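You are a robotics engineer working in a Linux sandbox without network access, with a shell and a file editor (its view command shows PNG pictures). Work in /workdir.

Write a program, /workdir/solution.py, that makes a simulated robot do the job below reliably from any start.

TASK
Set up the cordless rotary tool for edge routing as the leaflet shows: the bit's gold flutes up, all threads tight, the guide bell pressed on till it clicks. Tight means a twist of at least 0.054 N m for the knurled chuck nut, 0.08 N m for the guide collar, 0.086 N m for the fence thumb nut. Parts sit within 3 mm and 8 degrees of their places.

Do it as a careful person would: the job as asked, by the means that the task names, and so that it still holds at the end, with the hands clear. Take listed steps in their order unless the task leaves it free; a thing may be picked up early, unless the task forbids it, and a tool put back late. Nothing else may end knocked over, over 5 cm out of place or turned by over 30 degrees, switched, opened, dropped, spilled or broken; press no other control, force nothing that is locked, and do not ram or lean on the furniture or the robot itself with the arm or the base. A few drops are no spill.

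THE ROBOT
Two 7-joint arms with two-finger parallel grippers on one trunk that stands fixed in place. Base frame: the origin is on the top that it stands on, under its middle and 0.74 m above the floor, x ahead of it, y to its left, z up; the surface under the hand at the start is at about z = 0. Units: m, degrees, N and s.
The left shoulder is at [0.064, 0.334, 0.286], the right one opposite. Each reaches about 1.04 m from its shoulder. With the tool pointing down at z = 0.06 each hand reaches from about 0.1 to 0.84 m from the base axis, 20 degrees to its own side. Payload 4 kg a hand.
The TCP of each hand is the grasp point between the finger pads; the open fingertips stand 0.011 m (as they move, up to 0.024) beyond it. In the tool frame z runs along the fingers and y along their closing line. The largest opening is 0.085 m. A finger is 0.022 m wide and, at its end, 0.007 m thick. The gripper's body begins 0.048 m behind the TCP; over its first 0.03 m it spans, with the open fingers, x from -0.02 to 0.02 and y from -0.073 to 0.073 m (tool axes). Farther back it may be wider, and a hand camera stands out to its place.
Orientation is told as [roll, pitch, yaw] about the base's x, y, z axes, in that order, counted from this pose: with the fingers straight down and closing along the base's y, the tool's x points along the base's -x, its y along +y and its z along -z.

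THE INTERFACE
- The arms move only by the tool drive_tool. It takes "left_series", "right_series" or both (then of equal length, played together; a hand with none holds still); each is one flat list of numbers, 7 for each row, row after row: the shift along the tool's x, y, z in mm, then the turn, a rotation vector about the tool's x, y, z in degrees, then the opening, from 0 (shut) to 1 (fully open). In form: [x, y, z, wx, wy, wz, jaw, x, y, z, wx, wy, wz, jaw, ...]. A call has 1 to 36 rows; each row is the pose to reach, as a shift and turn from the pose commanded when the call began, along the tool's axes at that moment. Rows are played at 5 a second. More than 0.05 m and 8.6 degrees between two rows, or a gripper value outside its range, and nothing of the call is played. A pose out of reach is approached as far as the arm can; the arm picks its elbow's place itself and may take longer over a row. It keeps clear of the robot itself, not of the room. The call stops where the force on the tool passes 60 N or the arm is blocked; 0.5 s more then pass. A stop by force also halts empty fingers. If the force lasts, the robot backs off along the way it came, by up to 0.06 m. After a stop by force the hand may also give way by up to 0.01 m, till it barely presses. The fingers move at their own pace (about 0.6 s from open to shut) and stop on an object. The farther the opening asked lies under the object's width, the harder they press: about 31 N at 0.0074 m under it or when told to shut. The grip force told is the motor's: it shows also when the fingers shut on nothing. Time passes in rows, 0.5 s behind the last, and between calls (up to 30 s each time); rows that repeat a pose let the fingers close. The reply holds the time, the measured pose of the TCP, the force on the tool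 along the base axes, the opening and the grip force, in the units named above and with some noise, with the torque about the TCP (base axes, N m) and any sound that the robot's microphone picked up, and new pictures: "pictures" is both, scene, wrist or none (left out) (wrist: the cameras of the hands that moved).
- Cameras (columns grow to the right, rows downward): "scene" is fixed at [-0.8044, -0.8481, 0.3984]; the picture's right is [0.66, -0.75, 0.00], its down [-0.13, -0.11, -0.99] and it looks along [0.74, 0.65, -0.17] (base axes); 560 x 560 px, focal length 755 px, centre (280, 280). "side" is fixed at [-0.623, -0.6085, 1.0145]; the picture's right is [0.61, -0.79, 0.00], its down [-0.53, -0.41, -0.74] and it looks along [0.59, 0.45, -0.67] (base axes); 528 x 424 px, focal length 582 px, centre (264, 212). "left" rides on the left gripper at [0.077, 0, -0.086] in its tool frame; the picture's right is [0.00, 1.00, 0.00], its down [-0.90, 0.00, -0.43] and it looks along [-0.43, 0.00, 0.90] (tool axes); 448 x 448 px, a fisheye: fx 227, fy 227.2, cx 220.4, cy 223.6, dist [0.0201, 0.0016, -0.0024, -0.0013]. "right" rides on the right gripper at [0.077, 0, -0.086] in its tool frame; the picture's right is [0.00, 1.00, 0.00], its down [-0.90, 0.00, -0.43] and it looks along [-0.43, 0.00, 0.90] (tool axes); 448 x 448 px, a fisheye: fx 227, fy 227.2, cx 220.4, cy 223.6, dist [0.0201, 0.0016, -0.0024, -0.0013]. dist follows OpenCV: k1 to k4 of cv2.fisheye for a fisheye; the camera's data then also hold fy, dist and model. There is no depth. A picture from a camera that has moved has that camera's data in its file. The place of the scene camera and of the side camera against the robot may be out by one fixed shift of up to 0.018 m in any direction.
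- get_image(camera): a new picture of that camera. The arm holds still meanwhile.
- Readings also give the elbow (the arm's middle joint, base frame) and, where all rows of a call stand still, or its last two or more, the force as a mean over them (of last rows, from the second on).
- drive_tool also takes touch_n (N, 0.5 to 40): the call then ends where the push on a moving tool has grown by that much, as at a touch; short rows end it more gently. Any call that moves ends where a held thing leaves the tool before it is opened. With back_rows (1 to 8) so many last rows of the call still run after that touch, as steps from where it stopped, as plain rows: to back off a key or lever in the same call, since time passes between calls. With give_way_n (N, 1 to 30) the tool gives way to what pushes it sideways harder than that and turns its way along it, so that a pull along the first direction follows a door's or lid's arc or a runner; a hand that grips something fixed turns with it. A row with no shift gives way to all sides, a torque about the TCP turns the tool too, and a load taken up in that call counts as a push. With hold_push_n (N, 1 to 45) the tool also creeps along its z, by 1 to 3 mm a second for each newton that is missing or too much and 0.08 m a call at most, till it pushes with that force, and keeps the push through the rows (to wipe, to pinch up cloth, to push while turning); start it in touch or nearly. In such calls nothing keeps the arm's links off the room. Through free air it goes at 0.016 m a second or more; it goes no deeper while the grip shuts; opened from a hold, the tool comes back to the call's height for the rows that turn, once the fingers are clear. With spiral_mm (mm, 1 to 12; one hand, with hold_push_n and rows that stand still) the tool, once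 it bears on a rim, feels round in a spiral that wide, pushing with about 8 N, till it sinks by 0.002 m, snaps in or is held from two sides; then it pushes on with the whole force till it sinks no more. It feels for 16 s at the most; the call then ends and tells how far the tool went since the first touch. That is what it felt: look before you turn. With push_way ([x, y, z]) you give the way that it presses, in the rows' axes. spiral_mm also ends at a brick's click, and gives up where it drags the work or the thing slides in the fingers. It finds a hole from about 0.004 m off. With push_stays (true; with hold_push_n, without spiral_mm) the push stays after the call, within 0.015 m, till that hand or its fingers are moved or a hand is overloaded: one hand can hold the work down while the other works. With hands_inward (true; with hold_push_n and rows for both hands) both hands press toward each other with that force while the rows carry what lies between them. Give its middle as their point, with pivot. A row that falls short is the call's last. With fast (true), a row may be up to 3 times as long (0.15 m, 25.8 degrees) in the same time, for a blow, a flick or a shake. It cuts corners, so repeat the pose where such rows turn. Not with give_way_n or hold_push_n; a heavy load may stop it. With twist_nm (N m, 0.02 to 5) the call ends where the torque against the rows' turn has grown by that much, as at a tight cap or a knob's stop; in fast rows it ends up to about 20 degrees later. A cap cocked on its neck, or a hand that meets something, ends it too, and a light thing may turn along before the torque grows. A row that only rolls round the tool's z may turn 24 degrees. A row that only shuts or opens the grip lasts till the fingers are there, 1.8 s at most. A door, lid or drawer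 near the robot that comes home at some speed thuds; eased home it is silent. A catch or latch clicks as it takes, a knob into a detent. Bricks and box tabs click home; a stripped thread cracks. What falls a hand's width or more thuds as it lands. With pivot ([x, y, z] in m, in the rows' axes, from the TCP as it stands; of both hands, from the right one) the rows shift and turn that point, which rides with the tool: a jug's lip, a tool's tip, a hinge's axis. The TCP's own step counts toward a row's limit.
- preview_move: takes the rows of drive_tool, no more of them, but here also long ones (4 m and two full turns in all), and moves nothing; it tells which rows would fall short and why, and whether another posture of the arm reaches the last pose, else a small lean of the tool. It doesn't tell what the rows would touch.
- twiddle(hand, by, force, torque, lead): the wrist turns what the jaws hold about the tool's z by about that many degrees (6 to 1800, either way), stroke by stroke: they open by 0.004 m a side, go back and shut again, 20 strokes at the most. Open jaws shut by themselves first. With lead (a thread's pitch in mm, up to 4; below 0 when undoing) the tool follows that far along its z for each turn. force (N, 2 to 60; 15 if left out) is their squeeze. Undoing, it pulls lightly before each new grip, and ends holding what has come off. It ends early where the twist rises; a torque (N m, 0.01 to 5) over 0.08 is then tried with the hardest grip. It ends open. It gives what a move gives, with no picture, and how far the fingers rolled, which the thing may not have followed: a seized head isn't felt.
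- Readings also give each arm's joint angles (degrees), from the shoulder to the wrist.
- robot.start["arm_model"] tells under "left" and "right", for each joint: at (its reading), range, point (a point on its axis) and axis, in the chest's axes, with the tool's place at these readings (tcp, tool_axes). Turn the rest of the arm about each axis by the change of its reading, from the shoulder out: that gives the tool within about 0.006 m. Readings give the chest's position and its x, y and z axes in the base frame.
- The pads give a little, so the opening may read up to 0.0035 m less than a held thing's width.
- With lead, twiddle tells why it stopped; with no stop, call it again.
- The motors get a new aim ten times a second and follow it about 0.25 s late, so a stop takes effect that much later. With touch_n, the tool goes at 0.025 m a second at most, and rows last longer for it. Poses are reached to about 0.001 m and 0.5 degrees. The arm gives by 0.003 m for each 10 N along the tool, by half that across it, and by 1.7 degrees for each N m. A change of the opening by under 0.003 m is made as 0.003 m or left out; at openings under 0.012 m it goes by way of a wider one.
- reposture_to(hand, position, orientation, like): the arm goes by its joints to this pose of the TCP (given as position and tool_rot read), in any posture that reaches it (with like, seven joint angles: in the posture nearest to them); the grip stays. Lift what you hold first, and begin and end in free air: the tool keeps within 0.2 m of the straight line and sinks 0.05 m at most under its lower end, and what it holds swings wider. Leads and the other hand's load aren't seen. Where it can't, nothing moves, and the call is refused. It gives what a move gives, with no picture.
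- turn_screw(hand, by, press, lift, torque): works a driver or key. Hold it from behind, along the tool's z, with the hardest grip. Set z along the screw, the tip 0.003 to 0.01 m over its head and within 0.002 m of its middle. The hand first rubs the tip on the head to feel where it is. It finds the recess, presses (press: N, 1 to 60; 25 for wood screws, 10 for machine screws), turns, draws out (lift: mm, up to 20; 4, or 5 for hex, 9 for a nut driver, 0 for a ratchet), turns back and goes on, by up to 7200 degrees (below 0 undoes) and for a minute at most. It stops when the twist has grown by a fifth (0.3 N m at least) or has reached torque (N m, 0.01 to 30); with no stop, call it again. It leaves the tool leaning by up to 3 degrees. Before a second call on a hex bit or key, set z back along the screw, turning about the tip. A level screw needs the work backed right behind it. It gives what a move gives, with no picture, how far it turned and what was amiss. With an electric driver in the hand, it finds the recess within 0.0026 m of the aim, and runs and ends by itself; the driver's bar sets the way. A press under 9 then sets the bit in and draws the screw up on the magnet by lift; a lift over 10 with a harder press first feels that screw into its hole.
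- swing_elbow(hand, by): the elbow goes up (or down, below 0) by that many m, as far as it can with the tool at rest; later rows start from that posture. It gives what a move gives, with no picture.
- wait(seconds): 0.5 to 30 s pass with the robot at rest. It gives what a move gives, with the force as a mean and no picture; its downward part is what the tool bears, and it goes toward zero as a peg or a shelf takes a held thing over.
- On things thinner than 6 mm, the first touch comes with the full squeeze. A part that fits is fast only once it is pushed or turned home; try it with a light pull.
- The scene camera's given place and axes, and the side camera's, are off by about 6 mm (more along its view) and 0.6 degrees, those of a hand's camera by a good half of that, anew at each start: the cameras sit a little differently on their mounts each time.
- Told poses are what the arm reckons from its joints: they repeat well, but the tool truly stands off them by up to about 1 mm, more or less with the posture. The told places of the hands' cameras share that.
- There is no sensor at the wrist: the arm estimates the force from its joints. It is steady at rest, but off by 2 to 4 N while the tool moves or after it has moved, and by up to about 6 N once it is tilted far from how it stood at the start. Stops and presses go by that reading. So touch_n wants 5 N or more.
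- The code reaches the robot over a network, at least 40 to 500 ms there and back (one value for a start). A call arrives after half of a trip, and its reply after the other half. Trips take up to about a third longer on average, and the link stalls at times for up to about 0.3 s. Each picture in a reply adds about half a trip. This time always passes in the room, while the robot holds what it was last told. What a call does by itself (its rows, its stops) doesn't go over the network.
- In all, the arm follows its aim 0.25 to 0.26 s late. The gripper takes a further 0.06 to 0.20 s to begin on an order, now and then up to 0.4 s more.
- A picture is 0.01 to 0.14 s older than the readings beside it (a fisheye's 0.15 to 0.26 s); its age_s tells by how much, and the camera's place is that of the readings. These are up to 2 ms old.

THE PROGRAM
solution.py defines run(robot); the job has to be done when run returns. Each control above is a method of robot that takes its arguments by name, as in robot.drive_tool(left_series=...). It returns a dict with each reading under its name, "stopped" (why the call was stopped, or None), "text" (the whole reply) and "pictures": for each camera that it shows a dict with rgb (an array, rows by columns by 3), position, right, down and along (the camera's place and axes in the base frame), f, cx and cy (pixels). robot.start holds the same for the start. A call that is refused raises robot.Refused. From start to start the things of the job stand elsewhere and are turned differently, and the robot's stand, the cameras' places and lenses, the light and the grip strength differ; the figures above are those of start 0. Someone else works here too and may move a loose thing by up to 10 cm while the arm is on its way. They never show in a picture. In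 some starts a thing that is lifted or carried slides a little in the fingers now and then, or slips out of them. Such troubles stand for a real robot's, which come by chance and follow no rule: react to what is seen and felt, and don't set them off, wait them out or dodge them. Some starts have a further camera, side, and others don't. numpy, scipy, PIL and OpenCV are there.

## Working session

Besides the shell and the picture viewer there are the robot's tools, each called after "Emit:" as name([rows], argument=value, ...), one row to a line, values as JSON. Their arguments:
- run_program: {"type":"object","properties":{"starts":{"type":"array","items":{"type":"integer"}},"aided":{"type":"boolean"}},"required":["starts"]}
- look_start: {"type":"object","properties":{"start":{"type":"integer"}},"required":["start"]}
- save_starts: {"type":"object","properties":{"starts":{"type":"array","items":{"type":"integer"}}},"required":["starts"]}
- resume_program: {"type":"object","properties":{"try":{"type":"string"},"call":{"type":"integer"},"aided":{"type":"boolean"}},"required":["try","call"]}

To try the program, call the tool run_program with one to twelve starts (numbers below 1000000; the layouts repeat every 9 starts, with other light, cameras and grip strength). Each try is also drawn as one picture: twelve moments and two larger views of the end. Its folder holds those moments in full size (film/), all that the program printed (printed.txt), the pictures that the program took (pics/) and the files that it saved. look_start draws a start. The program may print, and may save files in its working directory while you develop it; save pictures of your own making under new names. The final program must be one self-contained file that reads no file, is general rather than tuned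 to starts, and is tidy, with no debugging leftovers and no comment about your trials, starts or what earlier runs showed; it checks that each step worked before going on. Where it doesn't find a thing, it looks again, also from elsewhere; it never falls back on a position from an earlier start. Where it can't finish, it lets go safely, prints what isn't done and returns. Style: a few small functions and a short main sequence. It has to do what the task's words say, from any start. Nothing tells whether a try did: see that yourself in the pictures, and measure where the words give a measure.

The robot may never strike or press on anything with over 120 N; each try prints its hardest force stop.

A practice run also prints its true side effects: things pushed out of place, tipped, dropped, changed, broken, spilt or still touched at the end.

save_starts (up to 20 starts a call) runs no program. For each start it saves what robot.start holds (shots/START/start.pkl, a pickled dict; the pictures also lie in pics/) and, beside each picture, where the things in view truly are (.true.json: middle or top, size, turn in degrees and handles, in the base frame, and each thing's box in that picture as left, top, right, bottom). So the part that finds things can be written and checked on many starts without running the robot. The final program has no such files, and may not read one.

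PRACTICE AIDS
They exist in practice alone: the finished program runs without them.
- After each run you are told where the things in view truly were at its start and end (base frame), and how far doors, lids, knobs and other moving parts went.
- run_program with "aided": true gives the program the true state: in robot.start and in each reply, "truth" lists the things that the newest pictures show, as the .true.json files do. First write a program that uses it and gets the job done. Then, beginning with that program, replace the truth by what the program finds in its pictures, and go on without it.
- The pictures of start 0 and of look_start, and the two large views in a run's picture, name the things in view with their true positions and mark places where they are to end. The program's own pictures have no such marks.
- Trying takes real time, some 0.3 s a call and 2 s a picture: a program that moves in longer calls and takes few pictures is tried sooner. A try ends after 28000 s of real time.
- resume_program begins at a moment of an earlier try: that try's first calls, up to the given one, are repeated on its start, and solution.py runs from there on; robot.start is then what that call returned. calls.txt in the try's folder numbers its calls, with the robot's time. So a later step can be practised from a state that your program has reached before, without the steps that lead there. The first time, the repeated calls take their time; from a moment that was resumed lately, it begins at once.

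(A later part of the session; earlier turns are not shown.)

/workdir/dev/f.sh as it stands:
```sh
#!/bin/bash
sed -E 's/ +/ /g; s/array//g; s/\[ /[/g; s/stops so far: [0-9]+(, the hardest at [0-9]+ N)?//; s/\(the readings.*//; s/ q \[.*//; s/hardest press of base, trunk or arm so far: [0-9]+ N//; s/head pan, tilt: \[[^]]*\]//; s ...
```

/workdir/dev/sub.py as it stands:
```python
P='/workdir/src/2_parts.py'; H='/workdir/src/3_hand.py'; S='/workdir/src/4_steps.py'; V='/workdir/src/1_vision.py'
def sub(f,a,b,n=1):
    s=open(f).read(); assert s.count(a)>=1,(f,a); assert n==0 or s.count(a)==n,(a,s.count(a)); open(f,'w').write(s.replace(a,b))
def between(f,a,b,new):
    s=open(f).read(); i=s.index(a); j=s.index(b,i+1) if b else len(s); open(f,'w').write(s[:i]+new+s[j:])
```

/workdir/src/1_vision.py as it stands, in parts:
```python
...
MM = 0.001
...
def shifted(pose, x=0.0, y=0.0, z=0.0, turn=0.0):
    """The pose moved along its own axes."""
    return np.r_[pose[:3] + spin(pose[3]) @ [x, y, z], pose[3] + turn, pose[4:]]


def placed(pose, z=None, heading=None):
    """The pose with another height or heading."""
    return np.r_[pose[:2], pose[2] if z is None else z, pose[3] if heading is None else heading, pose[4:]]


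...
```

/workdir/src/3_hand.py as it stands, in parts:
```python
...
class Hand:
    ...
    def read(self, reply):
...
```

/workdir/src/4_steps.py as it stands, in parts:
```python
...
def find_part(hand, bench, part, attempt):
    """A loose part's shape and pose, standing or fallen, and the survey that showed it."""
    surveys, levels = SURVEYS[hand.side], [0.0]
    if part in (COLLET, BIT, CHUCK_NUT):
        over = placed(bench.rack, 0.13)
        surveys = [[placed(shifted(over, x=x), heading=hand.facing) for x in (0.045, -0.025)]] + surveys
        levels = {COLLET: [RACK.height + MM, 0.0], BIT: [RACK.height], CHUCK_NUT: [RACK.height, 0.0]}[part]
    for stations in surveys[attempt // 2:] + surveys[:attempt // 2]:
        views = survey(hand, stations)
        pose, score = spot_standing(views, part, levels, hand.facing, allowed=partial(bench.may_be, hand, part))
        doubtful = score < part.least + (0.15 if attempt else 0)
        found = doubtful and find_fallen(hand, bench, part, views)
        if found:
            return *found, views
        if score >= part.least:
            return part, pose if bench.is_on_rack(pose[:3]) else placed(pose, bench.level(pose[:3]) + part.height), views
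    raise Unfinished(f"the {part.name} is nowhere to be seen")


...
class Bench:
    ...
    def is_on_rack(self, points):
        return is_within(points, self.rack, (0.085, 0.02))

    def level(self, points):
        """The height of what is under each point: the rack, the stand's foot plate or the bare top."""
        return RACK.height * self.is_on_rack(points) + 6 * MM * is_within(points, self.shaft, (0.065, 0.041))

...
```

```bash
cd /workdir && sed -n 288,435p src/4_steps.py
```

```text
def way_to(hand, bench, part, grip, margin):
    """The poses from which the hand looks at a part before it grips it, and a clear route there; or None."""
    hover = hover_over(part, grip)
    if part.tilt:
        choices = [[upright(hover)]]
    else:
        choices = [[shifted(hover, turn=by) for by in turns] for turns in ((-35, 35), (60, 0), (-60, 0)) if not grip[4]]
    for looks in [*choices, [hover]]:
        route = bench.approach(hand, [*looks, hover], grip, part.jaw, margin)
        if route:
            return looks, route
    return None


def plan_grip(hand, bench, part, pose, clutter):
    """The pose for gripping a part, the poses from which the hand looks at it first, and the route there."""
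    choices = fallen_grips(hand, bench, part, pose, clutter) if part.tilt else standing_grips(hand, part, pose)
    for margin, grips in product((4 * MM, -MM), choices):  # the spheres round the hand have some room to spare
        grips = [grip for grip in grips if hand.can_turn_to(grip[3]) and not bench.has_failed(grip)]
        for grip in sorted(grips, key=lambda grip: grip_cost(hand, bench, part, pose, clutter, grip))[:8]:
            way = way_to(hand, bench, part, grip, margin)
            if way:
                return grip, *way
    bench.failed_grips.clear()
    raise Unfinished(f"the {part.name} is where the hand cannot get at it")


# ---------------------------------------------------------------- picking up and putting in

PECKS = [0.33 * MM * count ** 0.5 * np.array([np.cos(2.4 * count), np.sin(2.4 * count)]) for count in range(90)]


@dataclass
class Hold:
    """A part in the hand."""
    part: Part
    origin: np.ndarray    # where it was, with the hand's heading and its tilt toward that
    point: np.ndarray     # the part's own origin, in the tool's axes
    lean: float           # of the hand when the part is upright

    def hand_at(self, pose):
        """The hand's pose that puts the part at a pose."""
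        lean = self.lean + with_lean(pose)[4]
        return np.r_[pose[:3] - tool_axes([*pose[:4], lean]) @ self.point, pose[3], lean]

    def frees_foot(self):
        """Whether the fingers leave a fallen part's foot free once it is turned upright."""
        tips = self.hand_at(np.r_[0, 0, self.part.height, 0])[2] - tip_depth(self.lean)
        return abs(self.origin[4]) == self.part.tilt and abs(self.lean) < 66 and tips > self.part.floor - 1.5 * MM

    def can_stand(self):
        """Whether the hand can stand the part on the top."""
        return not self.part.tilt or (self.frees_foot() and -56 < self.lean < 36)


def held_pose(hand):
    return np.r_[hand.position + hand.axes @ hand.hold.point, hand.aim[3]]


def hold_at(hand, part, pose, origin):
    """The hold on a part that has a pose between the fingers, which centre it."""
    x, y, z = hand.axes.T @ (pose[:3] - hand.position)
    point = np.array([x, np.copysign(part.aside, y) if part.tilt else 0, z])
    return Hold(part, origin, point, hand.aim[4] - tilt_along(pose, hand.aim[3]))


def fits_grip(hand, part):
    return 0.75 * part.width - 1.5 * MM < hand.width < (part.jaw if part.tilt else part.width + 2.5 * MM)


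def shows_at(view, part, pose):
    """Whether a part is still at a pose. One view does not tell it for the bit, nor for a fallen part."""
    if part is BIT or part.tilt:
        return True
    seen = sight(view, part, pose, 4 * MM)
    return seen is not None and apart(seen, pose) < 3.5 * MM


def feel_hold(hand):
    """Makes sure that the fingers have not shut on nothing."""
    part = hand.hold.part
    if hand.width < 0.4 * part.width:
        hand.hold = None
        raise Unfinished(f"the {part.name} slipped out of the fingers")


def check_hold(hand):
    """Makes sure of the held part, and allows for a flat one that has slid or tipped between the fingers."""
    part, view, pose = hand.hold.part, hand.look(), held_pose(hand)
    feel_hold(hand)
    seen = sight_held(view, part, pose) if part.turns and not part.solids else None
    if not (fits_grip(hand, part) and (seen is not None or shows_at(view, part, pose))):
        raise Unfinished(f"the {part.name} has slid in the fingers")
    if seen is not None and (part.tilt or np.linalg.norm(seen[:3] - pose[:3]) > 3.5 * MM or abs(seen[4]) > 2.5):
        hand.hold = hold_at(hand, part, seen, hand.hold.origin)


def close_on(hand, part, grip):
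    """Shuts the fingers at a grip pose and returns the width that they hold."""
    hand.grip(part.jaw)
    hand.settle(grip)
    hand.grip(0)
    return hand.width


def close_on_collet(hand, pose, grip):
    """Grips the collet's short head clear of its sleeve, and by two flats, where the grip is narrowest."""
    widths = []
    for turn in (0, 22.5, 0):
        while close_on(hand, COLLET, grip_pose(COLLET, pose, grip[3] + turn, grip[4])) > COLLET.width + 1.5 * MM:
            if hand.aim[2] > grip[2] + 3 * MM:
                return
            pose = shifted(pose, z=MM)
        widths.append(hand.width)
        if len(widths) == 2 and widths[1] <= widths[0]:
            return


def take(hand, bench, part, pose, grip):
    """Closes the fingers on a part that the hand hovers over. Round one that lies, they press on the top meanwhile."""
    lying = part.tilt == 90
    hand.go(backed_off(grip, hand.aim[2]))
    hand.grip(part.jaw)
    hand.go(backed_off(grip, max(pose[2] + 0.033, grip[2] + 0.012)))
    if not shows_at(hand.look(), part, pose):
        raise Unfinished(f"the {part.name} has been moved")
    bench.failed_grips.append(grip)
    if lying:
        hand.settle(shifted(grip, z=5 * MM))
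    hand.ease(shifted(grip, z=-6 * MM) if lying else grip)
    if hand.position[2] > grip[2] + 3 * MM:
        raise Unfinished(f"something is in the way beside the {part.name}")
    if lying:
        hand.move(shifted(hand.aim, z=-1.5 * MM))
        hand.grip(0)
    elif part is COLLET:
        close_on_collet(hand, pose, grip)
    else:
        close_on(hand, part, grip)
    if not fits_grip(hand, part):
        hand.grip(part.jaw)
        raise Unfinished(f"the fingers missed the {part.name}")
    bench.failed_grips.pop()
    hand.hold = hold_at(hand, part, pose, np.r_[pose[:3], hand.aim[3], tilt_along(pose, hand.aim[3])])
```

```bash
cd /workdir && cat src/3_hand.py; sed -n 148,160p src/2_parts.py
```

```text
# ---------------------------------------------------------------- the hands

FULL_OPENING = 0.085
TRAVEL_Z = 0.29        # TCP height at which any held part clears the finished tool
HOVER_Z = 0.09         # TCP height at which open fingers clear every loose part
TOUCH_N = 8
WRIST_TURN = 152       # how far the heading may go to either side
POINTING_DOWN = np.diag([1.0, -1.0, -1.0])
FINGER_WIDTH = 22 * MM
FINGER_LENGTH = 24 * MM   # from the TCP to the shut fingertips
WRIST_BACK = 0.31         # from the TCP to the wrist's bend
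UPPER_ARM, FOREARM = 0.421, 0.314
ELBOW_LIMIT = 0.32        # x from which the elbow is too near the window
HAND_BULK = np.array([    # spheres [x, y, z, radius] round the hand behind its fingers, in the tool's axes
    (0, -48, -58, 26), (0, 48, -58, 26), (75, 0, -95, 24), (50, -25, -165, 26), (50, 25, -165, 26),
    (0, 0, -105, 42), (0, 0, -150, 46), (0, 0, -195, 46), (0, 0, -240, 46), (0, 0, -285, 46)]) * MM


def with_lean(pose):
    return np.r_[pose, 0][:5]


def upright(pose):
    return np.r_[pose[:4], 0]


def tool_axes(pose):
    return spin(*pose[3:]) @ POINTING_DOWN


def backed_off(pose, height):
    """The hand's pose drawn back along its fingers, to that height at least, but not far to the side."""
    pose = with_lean(pose)
    back = max(height - pose[2], 0)
    return shifted(pose, x=np.clip(back * np.tan(np.radians(pose[4])), -0.12, 0.12), z=back)


class Hand:
    def __init__(self, robot, side):
        self.robot, self.side = robot, side
        self.sign = 1 if side == "left" else -1
        self.shoulder = np.array([0.064, 0.334 * self.sign, 0.286])
        self.ahead = -80 * self.sign                   # the heading in the middle of the wrist's range
        self.facing = -90 if side == "left" else 180   # the heading for work on the tool
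        self.mount = np.zeros(6)
        self.mount_weight = np.diag(1 / np.array([0.003, 0.003, 0.004, 0.006, 0.006, 0.006]))
        self.hold, self.jaw, self.sounds = None, FULL_OPENING, []
        self.read(robot.start)
        self.resume()

    def read(self, reply):
        self.text, self.stopped = reply["text"], reply["stopped"]
        self.position = np.array(reply[f"{self.side}_position"])
        turn = Rotation.from_euler("xyz", reply[f"{self.side}_tool_rot"], degrees=True)
        self.axes = turn.as_matrix() @ tool_axes([0, 0, 0, 180])
        self.width = reply[f"{self.side}_grip_width"]
        self.push = reply[f"{self.side}_contact_force"][2]
        self.joints = reply[f"{self.side}_joint angles"]
        self.elbow = reply[f"{self.side}_elbow"]
        self.sounds += re.findall(r"heard: (.*)", self.text)

    def resume(self):
        """Takes the measured pose as the commanded one, as the robot does after a stop."""
        heading, lean = np.degrees(np.arctan2([self.axes[0, 1], -self.axes[2, 0]], -np.diag(self.axes)[1:]))
        self.aim = np.r_[self.position, wrapped(heading, self.ahead - self.sign * self.joints[6]), lean]
        self.aim_axes = self.axes

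    def bulk(self, pose, jaw=None):
        """Spheres [x, y, z, radius] round the hand and arm at a pose; with an opening, round the fingers too."""
        fingers = [] if jaw is None else [(0, side * (jaw / 2 + aside), z, 0.012)
                                          for side in (-1, 1) for aside, z in ((0, 0.012), (0.01, -0.02))]
        spheres = np.vstack([*fingers, HAND_BULK])
        spheres[:, :3] = pose[:3] + spheres[:, :3] @ tool_axes(pose).T
        wrist = pose[:3] - WRIST_BACK * tool_axes(pose)[:, 2]
        return np.vstack([spheres, np.linspace([*wrist, 0.04], [*self.elbow_for(wrist), 0.09], 4)[1:]])

    def elbow_for(self, wrist):
        """Where the raised elbow stands with the wrist at a place."""
        reach = np.linalg.norm(wrist - self.shoulder)
        way = (wrist - self.shoulder) / reach
        along = min((UPPER_ARM ** 2 - FOREARM ** 2 + reach ** 2) / (2 * reach), UPPER_ARM)
        up = ([0, 0, 1] - way[2] * way) / np.hypot(*way[:2])
        return self.shoulder + along * way + np.sqrt(UPPER_ARM ** 2 - along ** 2) * up

    def works_at(self, points):
        """Whether each point on the top is far enough from the arm's own foot for it to work there."""
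        return np.linalg.norm((points - self.shoulder)[..., :2], axis=-1) > 0.28

    def can_turn_to(self, heading):
        return abs(wrapped(heading - self.ahead)) <= WRIST_TURN

    def stations(self, start, pose, stride, turn=8, lean=8):
        """Even steps from start to a pose, none of them over a stride, turn or lean."""
        goal = with_lean(placed(pose, heading=wrapped(pose[3], self.ahead)))
        count = max(np.linalg.norm(goal[:3] - start[:3]) / stride, np.hypot(*(goal - start)[3:] / [turn, lean]), 1)
        return list(np.linspace(start, goal, int(np.ceil(count)) + 1)[1:])

    def series(self, stations, jaw):
        rows = [[*self.aim_axes.T @ (station[:3] - self.aim[:3]) / MM,
                 *Rotation.from_matrix(self.aim_axes.T @ tool_axes(station)).as_rotvec(degrees=True),
                 min(jaw / FULL_OPENING, 1)] for station in stations]
        return {f"{self.side}_series": np.ravel(rows).tolist()}

    def play(self, stations, **options):
        """Drives through the stations; False where the robot stopped or fell short."""
        if np.abs(self.aim_axes - tool_axes(self.aim)).max() > 0.008:  # knocked askew: first straighten up
            stations = [self.aim, *stations]
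        for first in range(0, len(stations), 20):
            chunk = stations[first:first + 20]
            self.read(self.robot.drive_tool(**self.series(chunk, self.jaw), **options))
            if self.stopped or "out of reach" in self.text:
                self.resume()
                return False
            self.aim, self.aim_axes = chunk[-1], tool_axes(chunk[-1])
        return True

    def move(self, pose, stride=0.03):
        """Goes straight to a pose through free air; False where it fell short or was stopped."""
        return self.play(self.stations(self.aim, pose, stride))

    def go(self, pose, stride=0.03):
        """Goes straight to a pose, minding the elbow, which swings out toward the window as the hand leans."""
        for part_way in self.stations(self.aim, pose, np.inf, np.inf, 10):
            if self.elbow[0] > 0.22 and abs(self.joints[2]) > 25:
                self.read(self.robot.swing_elbow(hand=self.side, by=0.15))
            start, elbow_limit = self.aim, max(ELBOW_LIMIT, self.elbow[0] + 0.01)
            arrived = self.move(part_way, stride) or ("blocked" not in self.text and self.move(part_way, stride))
            if not arrived or self.elbow[0] > elbow_limit:
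                self.move(start)
                raise Unfinished(f"the {self.side} hand could not get to its place")

    def rise(self, height, stride=0.03):
        if self.aim[2] < height - MM:
            self.go(backed_off(self.aim, height), stride)

    def can_follow(self, path, jaw):
        wrists = [pose[:3] - WRIST_BACK * tool_axes(pose)[:, 2] for pose in path]
        if not all(0.23 < np.linalg.norm(wrist - self.shoulder) < 0.745 for wrist in wrists):
            return False
        stations = [self.aim]
        for pose in path:
            stations += self.stations(stations[-1], pose, 0.1, 30, 30)
        reply = self.robot.preview_move(**self.series(stations[1:37], jaw))
        return "row" not in str(reply.get(f"{self.side} hand would fall short"))

    def ceilings(self, pose):
        """Heights for crossing over a place: the lower ones only far out, where the arm is stretched."""
        return (TRAVEL_Z, 0.2, 0.12) if apart(pose, self.shoulder) > 0.56 else (TRAVEL_Z,)

    def routes(self, pose):
        """Ways to a pose: back along the fingers, across, and down along the fingers; the highest first."""
        goal = with_lean(placed(pose, heading=wrapped(pose[3], self.ahead)))
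        for leave, arrive in sorted(product(self.ceilings(self.aim), self.ceilings(goal)), key=sum, reverse=True):
            up, down = backed_off(self.aim, leave), backed_off(goal, arrive)
            between = [placed((up + down) / 2, z=max(up[2], down[2]))] if leave != arrive else []
            yield [up, *between, down, goal]

    def follow(self, route, stride=0.03):
        for pose in route:
            if np.abs((pose - self.aim) / [MM, MM, MM, 1, 1]).max() > 0.5:
                self.go(pose, stride)
        if np.linalg.norm(self.position - self.aim[:3]) > 2 * MM:  # in free air, only a stop leaves such a gap
            self.aim = np.r_[self.position, self.aim[3:]]

    def travel(self, pose):
        routes = list(self.routes(pose))
        self.follow(next((route for route in routes if self.can_follow(route, self.jaw)), routes[0]))

    def grip(self, opening):
        self.jaw = opening
        self.play([self.aim] * 2)

    def settle(self, pose):
        """Goes to a pose exactly. The joints stick, so each correction comes from above."""
        self.go(pose, stride=0.015)
        aim = self.aim.copy()
        for _ in range(4):
            miss = pose[:2] - self.position[:2]
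            if np.linalg.norm(miss) < 0.35 * MM:
                return
            aim[:2] += miss * (0.5 if np.linalg.norm(miss) < MM else 1)
            if not self.play([shifted(aim, z=rise) for rise in (3 * MM, 1.5 * MM, 0)]):
                raise Unfinished(f"the {self.side} hand met something")

    def ease(self, pose):
        """Goes slowly down to a pose, or until a touch that is felt twice: sticking joints can feel like one."""
        start, pose = self.aim, self.stations(self.aim, pose, 1)[-1]
        while True:
            before = self.position[2]
            if self.play(self.stations(self.aim, pose, 1.5 * MM), touch_n=TOUCH_N):
                return
            self.aim = pose + (start - pose) * (self.position[2] - pose[2]) / (start[2] - pose[2])
            self.aim_axes = tool_axes(self.aim)
            if self.position[2] > before - 0.7 * MM:
                return

    def lower(self, distance):
        self.ease(shifted(self.aim, z=-distance))

    def twiddle(self, by, torque, lead):
        """Screws the held part on; returns the degrees rolled and whether the torque was reached."""
        self.read(self.robot.twiddle(hand=self.side, by=by, force=15, torque=torque, lead=lead))
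        self.resume()
        self.jaw = self.width
        rolled = re.search(r"fingers rolled: (-?[\d.]+)", self.text)
        return float(rolled[1]) if rolled else 0.0, "rose to the torque" in self.text

    def reposture(self, x, y, heading, like):
        position = [x, self.sign * y, 0.42]
        self.read(self.robot.reposture_to(hand=self.side, position=position,
                                          orientation=[0, 0, wrapped(heading + 180)], like=like))
        self.resume()

    def make_ready(self):
        """Takes the elbow-up posture in front of the robot."""
        self.reposture(0.23, 0.16, -130 * self.sign, [45, -18, 0, 92, 0, 105, 85])

    def park(self):
        """Stretches out to the side, clear of the other arm's work."""
        self.reposture(0.06, 0.57, 0, [-90, -18, 0, 92, 0, 105, 90])
        self.go([0.06, self.sign * 0.75, 0.42, 0])

    def look(self):
        self.read(self.robot.wait(seconds=0.5))
        return View(self.robot.get_image(camera=self.side)["pictures"][self.side], self.mount)

    def triangulate(self, part, sightings, guess, slack):
        """A part's pose from (view, pose) sightings, its height being known to slack. Also refines the mount."""
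        marks = circle(25, count=4) if part.turns else circle(0, count=1)
        seen = [(view, view.project(laid(marks, pose))) for view, pose in sightings]
        start = np.r_[self.mount, placed(sightings[-1][1], z=guess[2])]
        unit = np.r_[[MM] * 9, 1]
        blur = 0.25 * len(marks) ** 0.5 * part.vague

        def errors(x):
            mount, pose = np.split(start + x * unit, [6])
            pixels = [view.remount(mount).project(laid(marks, pose)) - shown for view, shown in seen]
            return np.r_[np.ravel(pixels) / blur, self.mount_weight @ (mount - self.mount),
                         (pose[2] - guess[2]) / slack, x[9] / 30]

        fit = least_squares(errors, np.zeros(10))
        if np.abs(fit.fun).max() > 5:
            raise Unfinished(f"the views of the {part.name} disagree")
        spread = np.linalg.inv(fit.jac.T @ fit.jac)[:6, :6] * MM ** 2
        self.mount, pose = np.split(start + fit.x * unit, [6])
        self.mount_weight = np.linalg.cholesky(np.linalg.inv(spread)).T
        return pose
        return None
    return fit_edges([view], part, pose, np.diag([MM, MM, MM, 1])[:4 if part.turns else 2])


def sight_held(view, part, guess):
    """The pose of a flat part that may have slid and tipped between the fingers, or None where it isn't seen."""
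    slides = [np.r_[placed(guess, guess[2] - drop * MM), tilt] for drop in range(0, 13, 3) for tilt in range(-15, 16, 5)]
    pose, score = max((spot([view], part, slide, 8 * MM, turn=0) for slide in slides), key=lambda find: find[1])
    return fit_edges([view], part, pose, np.diag([MM, MM, MM, 0, 1])[[0, 1, 2, 4]]) if score >= part.least else None


def cross_flutes(views, guess):
    """Where the bit stands, from views of two sides, or None where it isn't seen."""
```

```bash
cd /workdir && python3 - <<'E'
exec(open('dev/sub.py').read())
sub(P,'''    slides = [np.r_[placed(guess, guess[2] - drop * MM), tilt] for drop in range(0, 13, 3) for tilt in range(-15, 16, 5)]
''','''    slides = [np.r_[shifted(guess, z=-drop * MM), tilt] for drop, tilt in product(range(0, 13, 3), range(-15, 16, 5))]
''')
sub(S,'''            return part, pose if bench.is_on_rack(pose[:3]) else placed(pose, bench.level(pose[:3]) + part.height), views
''','''            height = pose[2] if bench.is_on_rack(pose[:3]) else bench.level(pose[:3]) + part.height
            return part, placed(pose, height), views
''')
E
grep -n "def shifted" -A8 src/1_vision.py; grep -n "def placed" -A6 src/1_vision.py; awk 'length>120{print FILENAME": "FNR}' src/*.py; dev/build.sh dev/log.py; cp -r src src_v7; cat dev/sum2.sh; cat dev/log.py
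```

```text
36:def shifted(pose, x=0.0, y=0.0, z=0.0, turn=0.0):
37-    """The pose moved along its own axes."""
38-    return np.r_[pose[:3] + spin(pose[3]) @ [x, y, z], pose[3] + turn, pose[4:]]
39-
40-
41-def placed(pose, z=None, heading=None):
42-    """The pose with another height or heading."""
43-    return np.r_[pose[:2], pose[2] if z is None else z, pose[3] if heading is None else heading, pose[4:]]
44-
41:def placed(pose, z=None, heading=None):
42-    """The pose with another height or heading."""
43-    return np.r_[pose[:2], pose[2] if z is None else z, pose[3] if heading is None else heading, pose[4:]]
44-
45-
46-def apart(a, b):
47-    """Distance of two poses in plan."""
#!/bin/bash
# sum2.sh 046 [width]: trouble lines of each start
for d in /workdir/runs/$1_*; do echo "-- ${d##*/}"; grep "DROP\|Trying\|Done\|Not done\|Traceback\|Error\|leant\|passed its limit\|  hold .* \(90\|52\|78\) \|free place\|TRUE moved.*tilt [1-9][0-9]" $d/log.txt | /workdir/dev/f.sh 400 | sed -E 's/^ ?DROP #([0-9]+) (.*) leg (.) from.*/DROP#\1 \2 L\3/; s/Trying again: //; s/ TRUE moved [a-z ]+//; s/ yaw [-0-9.]+//; s/ hold [a-z ]+ ([0-9]+) .* lean ([-0-9]+).*/hold\1:\2/; s/ free place (#[0-9]+).*/aside\1/; s/the [a-z ]+ slipped out of the fingers./slip/; s/.*! (#[0-9]+).*(leant|passed its limit at [0-9]+).*/!\1 \2/' | uniq | tr '\n' ';' | cut -c1-${2:-600}; echo; done


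import pickle as _pk, time as _time
import builtins as _b
_LOG=open('log.txt','a',buffering=1)
def print(*a,**k):
    _b.print(*a,file=_LOG)
    if a and str(a[0]).startswith(('Done','Not done')): _b.print(*a)
np.set_printoptions(precision=2,suppress=True,linewidth=260)
def _mm(p): return None if p is None else np.array(p,float)*([1e3]*3+[1]*(len(p)-3))
_N=[0]; _TRUTH={}; _HANDS=[]; _BENCH=[None]
class _Robot:
    def __init__(s,r): s._r=r; s.start=r.start; s.Refused=r.Refused
    def __getattr__(s,n):
        f=getattr(s._r,n)
        def g(**k):
            _N[0]+=1; r=f(**k)
            if n=='get_image': _note(r)
            if n=='preview_move': s.preview=r['text']
            return r
        return g
def _note(r):
    tr=r.get('truth')
    if not tr: return
    if isinstance(tr,dict): tr=tr.get('things',tr)
    held=[h for h in _HANDS if h.hold]
    for t in tr:
        c=np.array(t['centre']); key=t['name']; old=_TRUTH.setdefault(key,[])
        if held and held[0].hold.part.name in key and np.linalg.norm(c-held[0].position)<0.07:
            h=held[0]; print('    TRUE in hand',key,h.axes.T@(c-h.position)*1e3,'tilt',t['tilt'],'yaw',t['yaw']-h.aim[3],'w',h.width)
        elif not any(np.linalg.norm(c-o)<0.0012 for o in old):
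            if old and not ('thumb' in key and len(old)==1): print('    TRUE moved',key,c*1e3,'yaw',t['yaw'],'tilt',t['tilt'])
            old.append(c)
_read=Hand.read
def _r(self,reply):
    _read(self,reply); self.reply=reply; self.q=reply[self.side+'_joint angles']; self.force=reply[self.side+'_contact_force']
    if self not in _HANDS: _HANDS.append(self)
    x=[l for l in reply['text'].split('\n') if l and not l.startswith(('left_','right_','chest','t:','left joints','right joints','truth'))]
    if x and hasattr(self,'aim'): print('    ! #%d t=%.0f'%(_N[0],reply['t']),self.side[0],_mm(self.position),self.force,'w',self.width,' | '.join(x).replace('the force on the tool changed by as much as was asked; the commanded pose now lies on the row\'s line, as far along as the tool got','touch')[:230])
Hand.read=_r
def _wrap(owner,name,show):
    f=getattr(owner,name) if not isinstance(owner,dict) else owner[name]
    def g(*a,**k):
        r=f(*a,**k); show(r,*a,**k); return r
    if isinstance(owner,dict): owner[name]=g
    else: setattr(owner,name,g)
G=globals()
_wrap(G,'spot_standing',lambda r,v,p,*a,**k:print('    spot #%d'%_N[0],p.name,len(v),_mm(r[0]),'%.2f'%r[1]))
_wrap(G,'sight',lambda r,v,p,*a,**k:r is not None or print('    not sighted #%d'%_N[0],p.name))
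_wrap(G,'sight_held',lambda r,v,p,g:print('    sight_held #%d'%_N[0],p.name,_mm(r),'expected',_mm(g)))
_wrap(G,'suspects',lambda r,v,p,a:print('    suspects #%d'%_N[0],p.name,[_mm(x) for x in r]))
_wrap(G,'sight_fallen',lambda r,v,p,a,*_:print('    sight_fallen #%d'%_N[0],p.name,_mm(a),r and (r[0].tilt,r[0].aside,_mm(r[1]))))
_wrap(G,'hold_at',lambda r,*a:print('    hold',r.part.name,r.part.tilt,r.point*1e3,'lean',r.lean))
_wrap(G,'seating',lambda r,h,*a:h.hold.part.tilt and print('    seating',_mm(r)))
_wrap(Hand,'ease',lambda r,h,p:print('  ease',_mm(p),_mm(h.position)))
_wrap(G,'cross_flutes',lambda r,v,g:print('    flutes',_mm(r),'guess',_mm(g)))
_wrap(Hand,'triangulate',lambda r,h,p,s,g,sl:print('  tri',p.name,_mm(r),'guess',_mm(g),'mount',h.mount[:3]*1e3,np.degrees(h.mount[3:]),'each',*[_mm(x[1]) for x in s[:2]]))
_wrap(Hand,'settle',lambda r,h,pose:print('  settle #%d'%_N[0],_mm(pose),'miss',(h.position-pose[:3])*1e3,'q',np.round(h.q).astype(int)))
_wrap(Hand,'lower',lambda r,h,d:print('  lower',h.force,'top',_mm(held_pose(h)) if h.hold else ''))
_wrap(Hand,'move',lambda r,h,pose,*a,**k:r or print('  SHORT',_mm(pose),_mm(h.position),h.q))
_wrap(Hand,'can_follow',lambda r,h,path,jaw:r or print('    cannot follow',_mm(path[-1]),'z',[round(p[2],2) for p in path[:4]],h.robot.preview[28:130]))
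_wrap(G,'plan_grip',lambda r,h,b,p,*a:print('  plan',p.name,_mm(r[0]),[float(l[3]) for l in r[1]]))
_wrap(G,'plan_set_down',lambda r,*a:print('  free place #%d'%_N[0],_mm(r[-1])))
_wrap(G,'shows_at',lambda r,v,p,pose:print('  shows #%d'%_N[0],p.name,r,_mm(pose),[h.width for h in _HANDS]))
_wrap(Hand,'go',lambda r,h,*a,**k:h.elbow[0]>0.26 and print('    ELBOW',h.elbow,_mm(h.aim),np.round(h.q).astype(int)))
_wrap(Hand,'twiddle',lambda r,h,*a:print('    q',np.round(h.q).astype(int)))
_wrap(G,'find_tool',lambda r,h:(_BENCH.__setitem__(0,r),print('  pegs',*r.pegs*1e3,r.rack[3])))
_wrap(Hand,'grip',lambda r,h,o:o or print('  shut',h.width,_mm(h.position),h.force))
def _peek(h,*a):
    h.robot.get_image(camera=h.side)
_free=plan_set_down
def plan_set_down(h,*a):
    _peek(h); return _free(h,*a)
def _save(name,*objs):
    _pk.dump([{k:v for k,v in o.__dict__.items() if k not in('robot','reply')} if isinstance(o,(Hand,Bench)) else o for o in objs],open(name+'.state','wb'))
def _load(f,*objs):
    s=_pk.load(open(f,'rb'))
    for h,d in zip(objs,s): h.__dict__.update(d)
    return s[len(objs):]
_as=assemble
def assemble(l,r):
    for s in _as(l,r):
        print('== #%d t'%_N[0],max(l.reply['t'],r.reply['t']),'real',round(_time.time()-_T0))
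        if _BENCH[0]: _save('s%d'%_N[0],l,r,_BENCH[0])
        yield s
_T0=_time.time()
_run=run
def run(robot):
    import traceback,resource
    try: _run(_Robot(robot))
    except Exception:
        t=traceback.format_exc(); print(t); _b.print('Traceback',t[-700:])
    print('maxrss MB',resource.getrusage(resource.RUSAGE_SELF).ru_maxrss//1024,'cpu',round(_time.process_time()))
```

Emit:
run_program(starts=[48,49,50,51,52,53,54,55,56])

```text
start 48: the program ran to its end; ended at 1606 s after 692 calls; force stops 0; side effects: none; picture: runs/057_start48/film.png
truly, at the start (base frame, m): collet middle [0.155, 0.08, 0.023], turned -90.0 degrees; fluted trimming bit middle [0.155, 0.13, 0.041], turned -90.0 degrees; edge fence middle [0.266, -0.3, 0.009], turned -76.0 degrees; knurled chuck nut middle [0.161, 0.157, 0.023], turned -94.0 degrees; guide collar middle [0.064, 0.118, 0.017], turned -86.0 degrees; guide bell middle [0.132, -0.179, 0.036], turned -94.0 degrees; fence thumb nut middle [0.058, -0.206, 0.007], turned -110.0 degrees; fence thumb nut middle [-0.011, -0.187, 0.007], turned -78.0 degrees; sander leaflet middle [0.339, -0.65, 0.133], turned -90.0 degrees; edge guide leaflet middle [0.295, 0.155, 0.133], turned -91.0 degrees; worn sanding sleeve middle [0.125, -0.74, 0.117], turned -90.0 degrees; scrap tray middle [0.115, -0.52, 0.015], turned -90.0 degrees; cordless rotary tool middle [0.125, -0.05, 0.087], turned -90.0 degrees
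truly, at the end (base frame, m): edge fence middle [0.125, -0.082, 0.215], turned -90.0 degrees; knurled chuck nut middle [0.125, -0.05, 0.169], turned -67.0 degrees; guide collar middle [0.125, -0.05, 0.158], turned -26.0 degrees; guide bell middle [0.125, -0.064, 0.189], turned -90.0 degrees; fence thumb nut middle [0.105, -0.095, 0.223], turned 6.0 degrees; fence thumb nut middle [0.145, -0.095, 0.223], turned -103.0 degrees; cordless rotary tool middle [0.125, -0.05, 0.087], turned -89.0 degrees; edge guide leaflet middle [0.295, 0.155, 0.133], turned -91.0 degrees; new rubber drum middle [0.145, -0.91, 0.03], turned -90.0 degrees; sander leaflet middle [0.339, -0.65, 0.133], turned -90.0 degrees
Done: the tool is set up for edge routing.

start 49: the program ran to its end; ended at 60 s after 43 calls; force stops 0; side effects: none; picture: runs/057_start49/film.png
truly, at the start (base frame, m): collet middle [0.155, 0.13, 0.023], turned -90.0 degrees; fluted trimming bit middle [0.155, 0.18, 0.041], turned -90.0 degrees; edge fence middle [0.256, -0.209, 0.009], turned -95.0 degrees; knurled chuck nut middle [0.141, 0.235, 0.023], turned -90.0 degrees; guide collar middle [0.034, 0.123, 0.017], turned -96.0 degrees; guide bell middle [0.15, -0.155, 0.036], turned -111.0 degrees; fence thumb nut middle [0.008, -0.13, 0.007], turned -103.0 degrees; fence thumb nut middle [0.014, -0.088, 0.007], turned -81.0 degrees; edge guide leaflet middle [0.333, 0.119, 0.133], turned -91.0 degrees; cordless rotary tool middle [0.125, 0.0, 0.087], turned -90.0 degrees
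truly, at the end (base frame, m): collet middle [0.155, 0.13, 0.023], turned -90.0 degrees; fluted trimming bit middle [0.155, 0.18, 0.041], turned -90.0 degrees; edge fence middle [0.256, -0.209, 0.009], turned -95.0 degrees; knurled chuck nut middle [0.141, 0.235, 0.023], turned -90.0 degrees; guide collar middle [0.034, 0.123, 0.017], turned -96.0 degrees; guide bell middle [0.15, -0.155, 0.036], turned -111.0 degrees; fence thumb nut middle [0.008, -0.13, 0.007], turned -103.0 degrees; fence thumb nut middle [0.014, -0.088, 0.007], turned -81.0 degrees; edge guide leaflet middle [0.333, 0.119, 0.133], turned -91.0 degrees; cordless rotary tool middle [0.125, 0.0, 0.087], turned -90.0 degrees; blue t-shirt middle [0.064, 0.617, 0.032], its own corners (two of the hem, then the upper outer ends) [[0.059, 0.696, 0.001], [0.068, 0.624, 0.001], [-0.034, 0.567, 0.001], [0.141, 0.672, 0.001]], the middle of its top edge [0.042, 0.533, 0.005], 20% lying open
Not done: finding the tool, and the steps after it (the tool shaft is not where it should be).

start 50: the program ran to its end; ended at 1381 s after 638 calls; force stops 0; side effects: none; picture: runs/057_start50/film.png
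truly, at the start (base frame, m): collet middle [0.155, 0.08, 0.023], turned -90.0 degrees; fluted trimming bit middle [0.155, 0.13, 0.041], turned -90.0 degrees; edge fence middle [0.228, -0.331, 0.009], turned -72.0 degrees; knurled chuck nut middle [0.165, 0.177, 0.023], turned -88.0 degrees; guide collar middle [0.087, 0.149, 0.017], turned -114.0 degrees; guide bell middle [0.211, -0.179, 0.036], turned -99.0 degrees; fence thumb nut middle [0.012, -0.135, 0.007], turned -110.0 degrees; fence thumb nut middle [0.05, -0.111, 0.007], turned -95.0 degrees; edge guide leaflet middle [0.307, 0.139, 0.133], turned -85.0 degrees; cordless rotary tool middle [0.125, -0.05, 0.087], turned -90.0 degrees
truly, at the end (base frame, m): edge fence middle [0.125, -0.082, 0.215], turned -90.0 degrees; knurled chuck nut middle [0.125, -0.05, 0.169], turned -72.0 degrees; guide collar middle [0.125, -0.05, 0.158], turned -117.0 degrees; guide bell middle [0.125, -0.063, 0.189], turned -90.0 degrees; fence thumb nut middle [0.105, -0.095, 0.223], turned -123.0 degrees; fence thumb nut middle [0.145, -0.095, 0.223], turned -117.0 degrees; cordless rotary tool middle [0.125, -0.05, 0.087], turned -89.0 degrees; worn sanding sleeve middle [0.125, -0.74, 0.117], turned -90.0 degrees; edge guide leaflet middle [0.307, 0.139, 0.133], turned -85.0 degrees; new rubber drum middle [0.145, -0.91, 0.03], turned -90.0 degrees; sander leaflet middle [0.339, -0.65, 0.133], turned -90.0 degrees
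Done: the tool is set up for edge routing.

start 51: the program ran to its end; ended at 1691 s after 755 calls; force stops 0; side effects: none; picture: runs/057_start51/film.png
truly, at the start (base frame, m): collet middle [0.155, 0.08, 0.023], turned -90.0 degrees; fluted trimming bit middle [0.155, 0.13, 0.041], turned -90.0 degrees; edge fence middle [0.16, -0.338, 0.009], turned -104.0 degrees; knurled chuck nut middle [0.164, 0.19, 0.023], turned -85.0 degrees; guide collar middle [0.01, 0.093, 0.017], turned -102.0 degrees; guide bell middle [0.227, -0.228, 0.036], turned -114.0 degrees; fence thumb nut middle [0.088, -0.151, 0.007], turned -123.0 degrees; fence thumb nut middle [-0.045, -0.201, 0.007], turned -107.0 degrees; edge guide leaflet middle [0.311, 0.096, 0.133], turned -86.0 degrees; sander leaflet middle [0.339, -0.65, 0.133], turned -90.0 degrees; cordless rotary tool middle [0.125, -0.05, 0.087], turned -90.0 degrees; scrap tray middle [0.115, -0.52, 0.015], turned -90.0 degrees
truly, at the end (base frame, m): edge fence middle [0.125, -0.083, 0.215], turned -89.0 degrees; knurled chuck nut middle [0.125, -0.05, 0.169], turned -128.0 degrees; guide collar middle [0.125, -0.05, 0.158], turned -12.0 degrees; guide bell middle [0.125, -0.064, 0.189], turned -89.0 degrees; fence thumb nut middle [0.106, -0.096, 0.223], turned -126.0 degrees; fence thumb nut middle [0.146, -0.095, 0.223], turned -118.0 degrees; cordless rotary tool middle [0.125, -0.05, 0.087], turned -89.0 degrees; edge guide leaflet middle [0.311, 0.096, 0.133], turned -86.0 degrees; new rubber drum middle [0.145, -0.91, 0.03], turned -90.0 degrees; sander leaflet middle [0.339, -0.65, 0.133], turned -90.0 degrees
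Done: the tool is set up for edge routing.

start 52: the program ran to its end; ended at 1330 s after 619 calls; force stops 0; side effects: none; picture: runs/057_start52/film.png
truly, at the start (base frame, m): collet middle [0.155, 0.08, 0.023], turned -90.0 degrees; fluted trimming bit middle [0.155, 0.13, 0.041], turned -90.0 degrees; edge fence middle [0.29, -0.298, 0.009], turned -112.0 degrees; knurled chuck nut middle [0.164, 0.167, 0.023], turned -89.0 degrees; guide collar middle [0.091, 0.151, 0.017], turned -86.0 degrees; guide bell middle [0.173, -0.202, 0.036], turned -92.0 degrees; fence thumb nut middle [0.058, -0.183, 0.007], turned -91.0 degrees; fence thumb nut middle [0.024, -0.252, 0.007], turned -70.0 degrees; edge guide leaflet middle [0.313, 0.085, 0.133], turned -82.0 degrees; cordless rotary tool middle [0.125, -0.05, 0.087], turned -90.0 degrees; sander leaflet middle [0.339, -0.65, 0.133], turned -90.0 degrees
truly, at the end (base frame, m): edge fence middle [0.125, -0.081, 0.215], turned -90.0 degrees; knurled chuck nut middle [0.125, -0.05, 0.169], turned -44.0 degrees; guide collar middle [0.125, -0.05, 0.158], turned -86.0 degrees; guide bell middle [0.125, -0.063, 0.189], turned -90.0 degrees; fence thumb nut middle [0.105, -0.095, 0.223], turned -45.0 degrees; fence thumb nut middle [0.145, -0.095, 0.223], turned -48.0 degrees; cordless rotary tool middle [0.125, -0.05, 0.087], turned -89.0 degrees; worn sanding sleeve middle [0.125, -0.74, 0.117], turned -90.0 degrees; edge guide leaflet middle [0.313, 0.085, 0.133], turned -82.0 degrees; new rubber drum middle [0.145, -0.91, 0.03], turned -90.0 degrees; sander leaflet middle [0.339, -0.65, 0.133], turned -90.0 degrees
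Done: the tool is set up for edge routing.

start 53: the program ran to its end; ended at 1330 s after 615 calls; force stops 0; side effects: none; picture: runs/057_start53/film.png
truly, at the start (base frame, m): collet middle [0.155, 0.08, 0.023], turned -90.0 degrees; fluted trimming bit middle [0.155, 0.13, 0.041], turned -90.0 degrees; edge fence middle [0.28, -0.203, 0.009], turned -76.0 degrees; knurled chuck nut middle [0.148, 0.156, 0.023], turned -91.0 degrees; guide collar middle [0.055, 0.103, 0.017], turned -70.0 degrees; guide bell middle [0.178, -0.221, 0.036], turned -92.0 degrees; fence thumb nut middle [0.093, -0.186, 0.007], turned -108.0 degrees; fence thumb nut middle [-0.025, -0.122, 0.007], turned -112.0 degrees; edge guide leaflet middle [0.303, 0.159, 0.133], turned -96.0 degrees; cordless rotary tool middle [0.125, -0.05, 0.087], turned -90.0 degrees
truly, at the end (base frame, m): edge fence middle [0.125, -0.082, 0.215], turned -89.0 degrees; knurled chuck nut middle [0.125, -0.05, 0.169], turned -23.0 degrees; guide collar middle [0.125, -0.05, 0.158], turned 6.0 degrees; guide bell middle [0.125, -0.064, 0.189], turned -89.0 degrees; fence thumb nut middle [0.106, -0.095, 0.223], turned -176.0 degrees; fence thumb nut middle [0.146, -0.095, 0.223], turned -128.0 degrees; cordless rotary tool middle [0.125, -0.05, 0.087], turned -89.0 degrees; worn sanding sleeve middle [0.125, -0.74, 0.117], turned -90.0 degrees; edge guide leaflet middle [0.303, 0.159, 0.133], turned -96.0 degrees; new rubber drum middle [0.145, -0.91, 0.03], turned -90.0 degrees; sander leaflet middle [0.339, -0.65, 0.133], turned -90.0 degrees
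Done: the tool is set up for edge routing.

start 54: the program ran to its end; ended at 1403 s after 579 calls; force stops 0; side effects: none; picture: runs/057_start54/film.png
truly, at the start (base frame, m): collet middle [0.155, 0.08, 0.023], turned -90.0 degrees; fluted trimming bit middle [0.155, 0.13, 0.041], turned -90.0 degrees; edge fence middle [0.3, -0.306, 0.009], turned -117.0 degrees; knurled chuck nut middle [0.166, 0.168, 0.023], turned -89.0 degrees; guide collar middle [0.065, 0.132, 0.017], turned -57.0 degrees; guide bell middle [0.162, -0.203, 0.036], turned -87.0 degrees; fence thumb nut middle [0.037, -0.115, 0.007], turned -107.0 degrees; fence thumb nut middle [0.08, -0.207, 0.007], turned -65.0 degrees; edge guide leaflet middle [0.311, 0.076, 0.133], turned -97.0 degrees; cordless rotary tool middle [0.125, -0.05, 0.087], turned -90.0 degrees
truly, at the end (base frame, m): edge fence middle [0.125, -0.082, 0.215], turned -90.0 degrees; knurled chuck nut middle [0.125, -0.05, 0.169], turned -43.0 degrees; guide collar middle [0.125, -0.05, 0.158], turned -26.0 degrees; guide bell middle [0.125, -0.064, 0.189], turned -90.0 degrees; fence thumb nut middle [0.105, -0.095, 0.223], turned -92.0 degrees; fence thumb nut middle [0.145, -0.095, 0.223], turned 143.0 degrees; cordless rotary tool middle [0.125, -0.05, 0.087], turned -89.0 degrees; edge guide leaflet middle [0.311, 0.076, 0.133], turned -97.0 degrees; new rubber drum middle [0.145, -0.91, 0.03], turned -90.0 degrees; sander leaflet middle [0.339, -0.65, 0.133], turned -90.0 degrees
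Done: the tool is set up for edge routing.

start 55: the program ran to its end; ended at 1391 s after 667 calls; force stops 0; side effects: none; picture: runs/057_start55/film.png
truly, at the start (base frame, m): collet middle [0.155, 0.08, 0.023], turned -90.0 degrees; fluted trimming bit middle [0.155, 0.13, 0.041], turned -90.0 degrees; edge fence middle [0.268, -0.243, 0.009], turned -59.0 degrees; knurled chuck nut middle [0.163, 0.188, 0.023], turned -95.0 degrees; guide collar middle [0.079, 0.12, 0.017], turned -119.0 degrees; guide bell middle [0.17, -0.224, 0.036], turned -68.0 degrees; fence thumb nut middle [0.081, -0.196, 0.007], turned -103.0 degrees; fence thumb nut middle [0.027, -0.14, 0.007], turned -103.0 degrees; edge guide leaflet middle [0.341, 0.106, 0.133], turned -88.0 degrees; cordless rotary tool middle [0.125, -0.05, 0.087], turned -90.0 degrees; sander leaflet middle [0.339, -0.65, 0.133], turned -90.0 degrees; scrap tray middle [0.115, -0.52, 0.015], turned -90.0 degrees
truly, at the end (base frame, m): fluted trimming bit middle [0.125, -0.05, 0.183], turned -95.0 degrees; edge fence middle [0.125, -0.082, 0.215], turned -90.0 degrees; knurled chuck nut middle [0.125, -0.05, 0.169], turned -139.0 degrees; guide collar middle [0.125, -0.05, 0.158], turned -148.0 degrees; guide bell middle [0.125, -0.064, 0.189], turned -90.0 degrees; fence thumb nut middle [0.145, -0.095, 0.223], turned -166.0 degrees; fence thumb nut middle [0.105, -0.095, 0.223], turned -153.0 degrees; cordless rotary tool middle [0.125, -0.05, 0.087], turned -89.0 degrees; worn sanding sleeve middle [0.125, -0.74, 0.117], turned -90.0 degrees; edge guide leaflet middle [0.341, 0.106, 0.133], turned -88.0 degrees; new rubber drum middle [0.145, -0.91, 0.03], turned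 -90.0 degrees; sander leaflet middle [0.339, -0.65, 0.133], turned -90.0 degrees
Done: the tool is set up for edge routing.

start 56: the program ran to its end; ended at 1325 s after 661 calls; force stops 0; side effects: none; picture: runs/057_start56/film.png
truly, at the start (base frame, m): collet middle [0.155, 0.08, 0.023], turned -90.0 degrees; fluted trimming bit middle [0.155, 0.13, 0.041], turned -90.0 degrees; edge fence middle [0.26, -0.335, 0.009], turned -70.0 degrees; knurled chuck nut middle [0.153, 0.165, 0.023], turned -100.0 degrees; guide collar middle [0.029, 0.106, 0.017], turned -91.0 degrees; guide bell middle [0.272, -0.203, 0.036], turned -94.0 degrees; fence thumb nut middle [0.129, -0.213, 0.007], turned -98.0 degrees; fence thumb nut middle [-0.03, -0.251, 0.007], turned -72.0 degrees; sander leaflet middle [0.339, -0.65, 0.133], turned -90.0 degrees; edge guide leaflet middle [0.301, 0.15, 0.133], turned -93.0 degrees; cordless rotary tool middle [0.125, -0.05, 0.087], turned -90.0 degrees; worn sanding sleeve middle [0.125, -0.74, 0.117], turned -90.0 degrees; scrap tray middle [0.115, -0.52, 0.015], turned -90.0 degrees
truly, at the end (base frame, m): edge fence middle [0.126, -0.083, 0.215], turned -89.0 degrees; knurled chuck nut middle [0.125, -0.05, 0.169], turned 7.0 degrees; guide collar middle [0.125, -0.05, 0.158], turned -16.0 degrees; guide bell middle [0.125, -0.064, 0.189], turned -89.0 degrees; fence thumb nut middle [0.106, -0.096, 0.223], turned 140.0 degrees; fence thumb nut middle [0.146, -0.095, 0.223], turned -59.0 degrees; cordless rotary tool middle [0.125, -0.05, 0.087], turned -89.0 degrees; worn sanding sleeve middle [0.125, -0.74, 0.117], turned -90.0 degrees; edge guide leaflet middle [0.301, 0.15, 0.133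], turned -93.0 degrees; new rubber drum middle [0.145, -0.91, 0.03], turned -90.0 degrees; sander leaflet middle [0.339, -0.65, 0.133], turned -90.0 degrees
Done: the tool is set up for edge routing.
```

```bash
cd /workdir && cat runs/057_start49/log.txt | cut -c1-250; ls runs/057_start49/pics | head -40; dev/sum2.sh 057
```

```text
== #0 t 0.0 real 0
Step: finding the tool
    spot #16 tool stand 2 [261.61  42.17  46.   -93.  ] 0.49
    spot #24 rack 2 [153.11 177.01  12.   -90.  ] 0.97
    not sighted #42 tool shaft
    not sighted #42 tool shaft
    not sighted #42 tool shaft
    not sighted #42 tool shaft
    not sighted #42 tool shaft
Not done: finding the tool, and the steps after it (the tool shaft is not where it should be).
maxrss MB 150 cpu 4
000_left.json
000_left.png
000_right.json
000_right.png
000_scene.json
000_scene.png
000_side.json
000_side.png
016_right.json
016_right.png
020_right.json
020_right.png
026_right.json
026_right.png
029_right.json
029_right.png
037_right.json
037_right.png
040_right.json
040_right.png
044_right.json
044_right.png
047_right.json
047_right.png
051_right.json
051_right.png
-- 057_start48
the thumb nut has been moved.;Done: the tool is set up for edge routing.;

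-- 057_start49
Not done: finding the tool, and the steps after it (the tool shaft is not where it should be).;

-- 057_start50
aside#485;Done: the tool is set up for edge routing.;

-- 057_start51
aside#440;slip;aside#651;the thumb nut has been moved.;Done: the tool is set up for edge routing.;

-- 057_start52
aside#465;Done: the tool is set up for edge routing.;

-- 057_start53
something is in the way beside the chuck nut.;Done: the tool is set up for edge routing.;

-- 057_start54
Done: the tool is set up for edge routing.;

-- 057_start55
the thumb nut is not where it should be.;aside#578;Done: the tool is set up for edge routing.;

-- 057_start56
!#10 leant;!#12 leant;aside#505;Done: the tool is set up for edge routing.;
```

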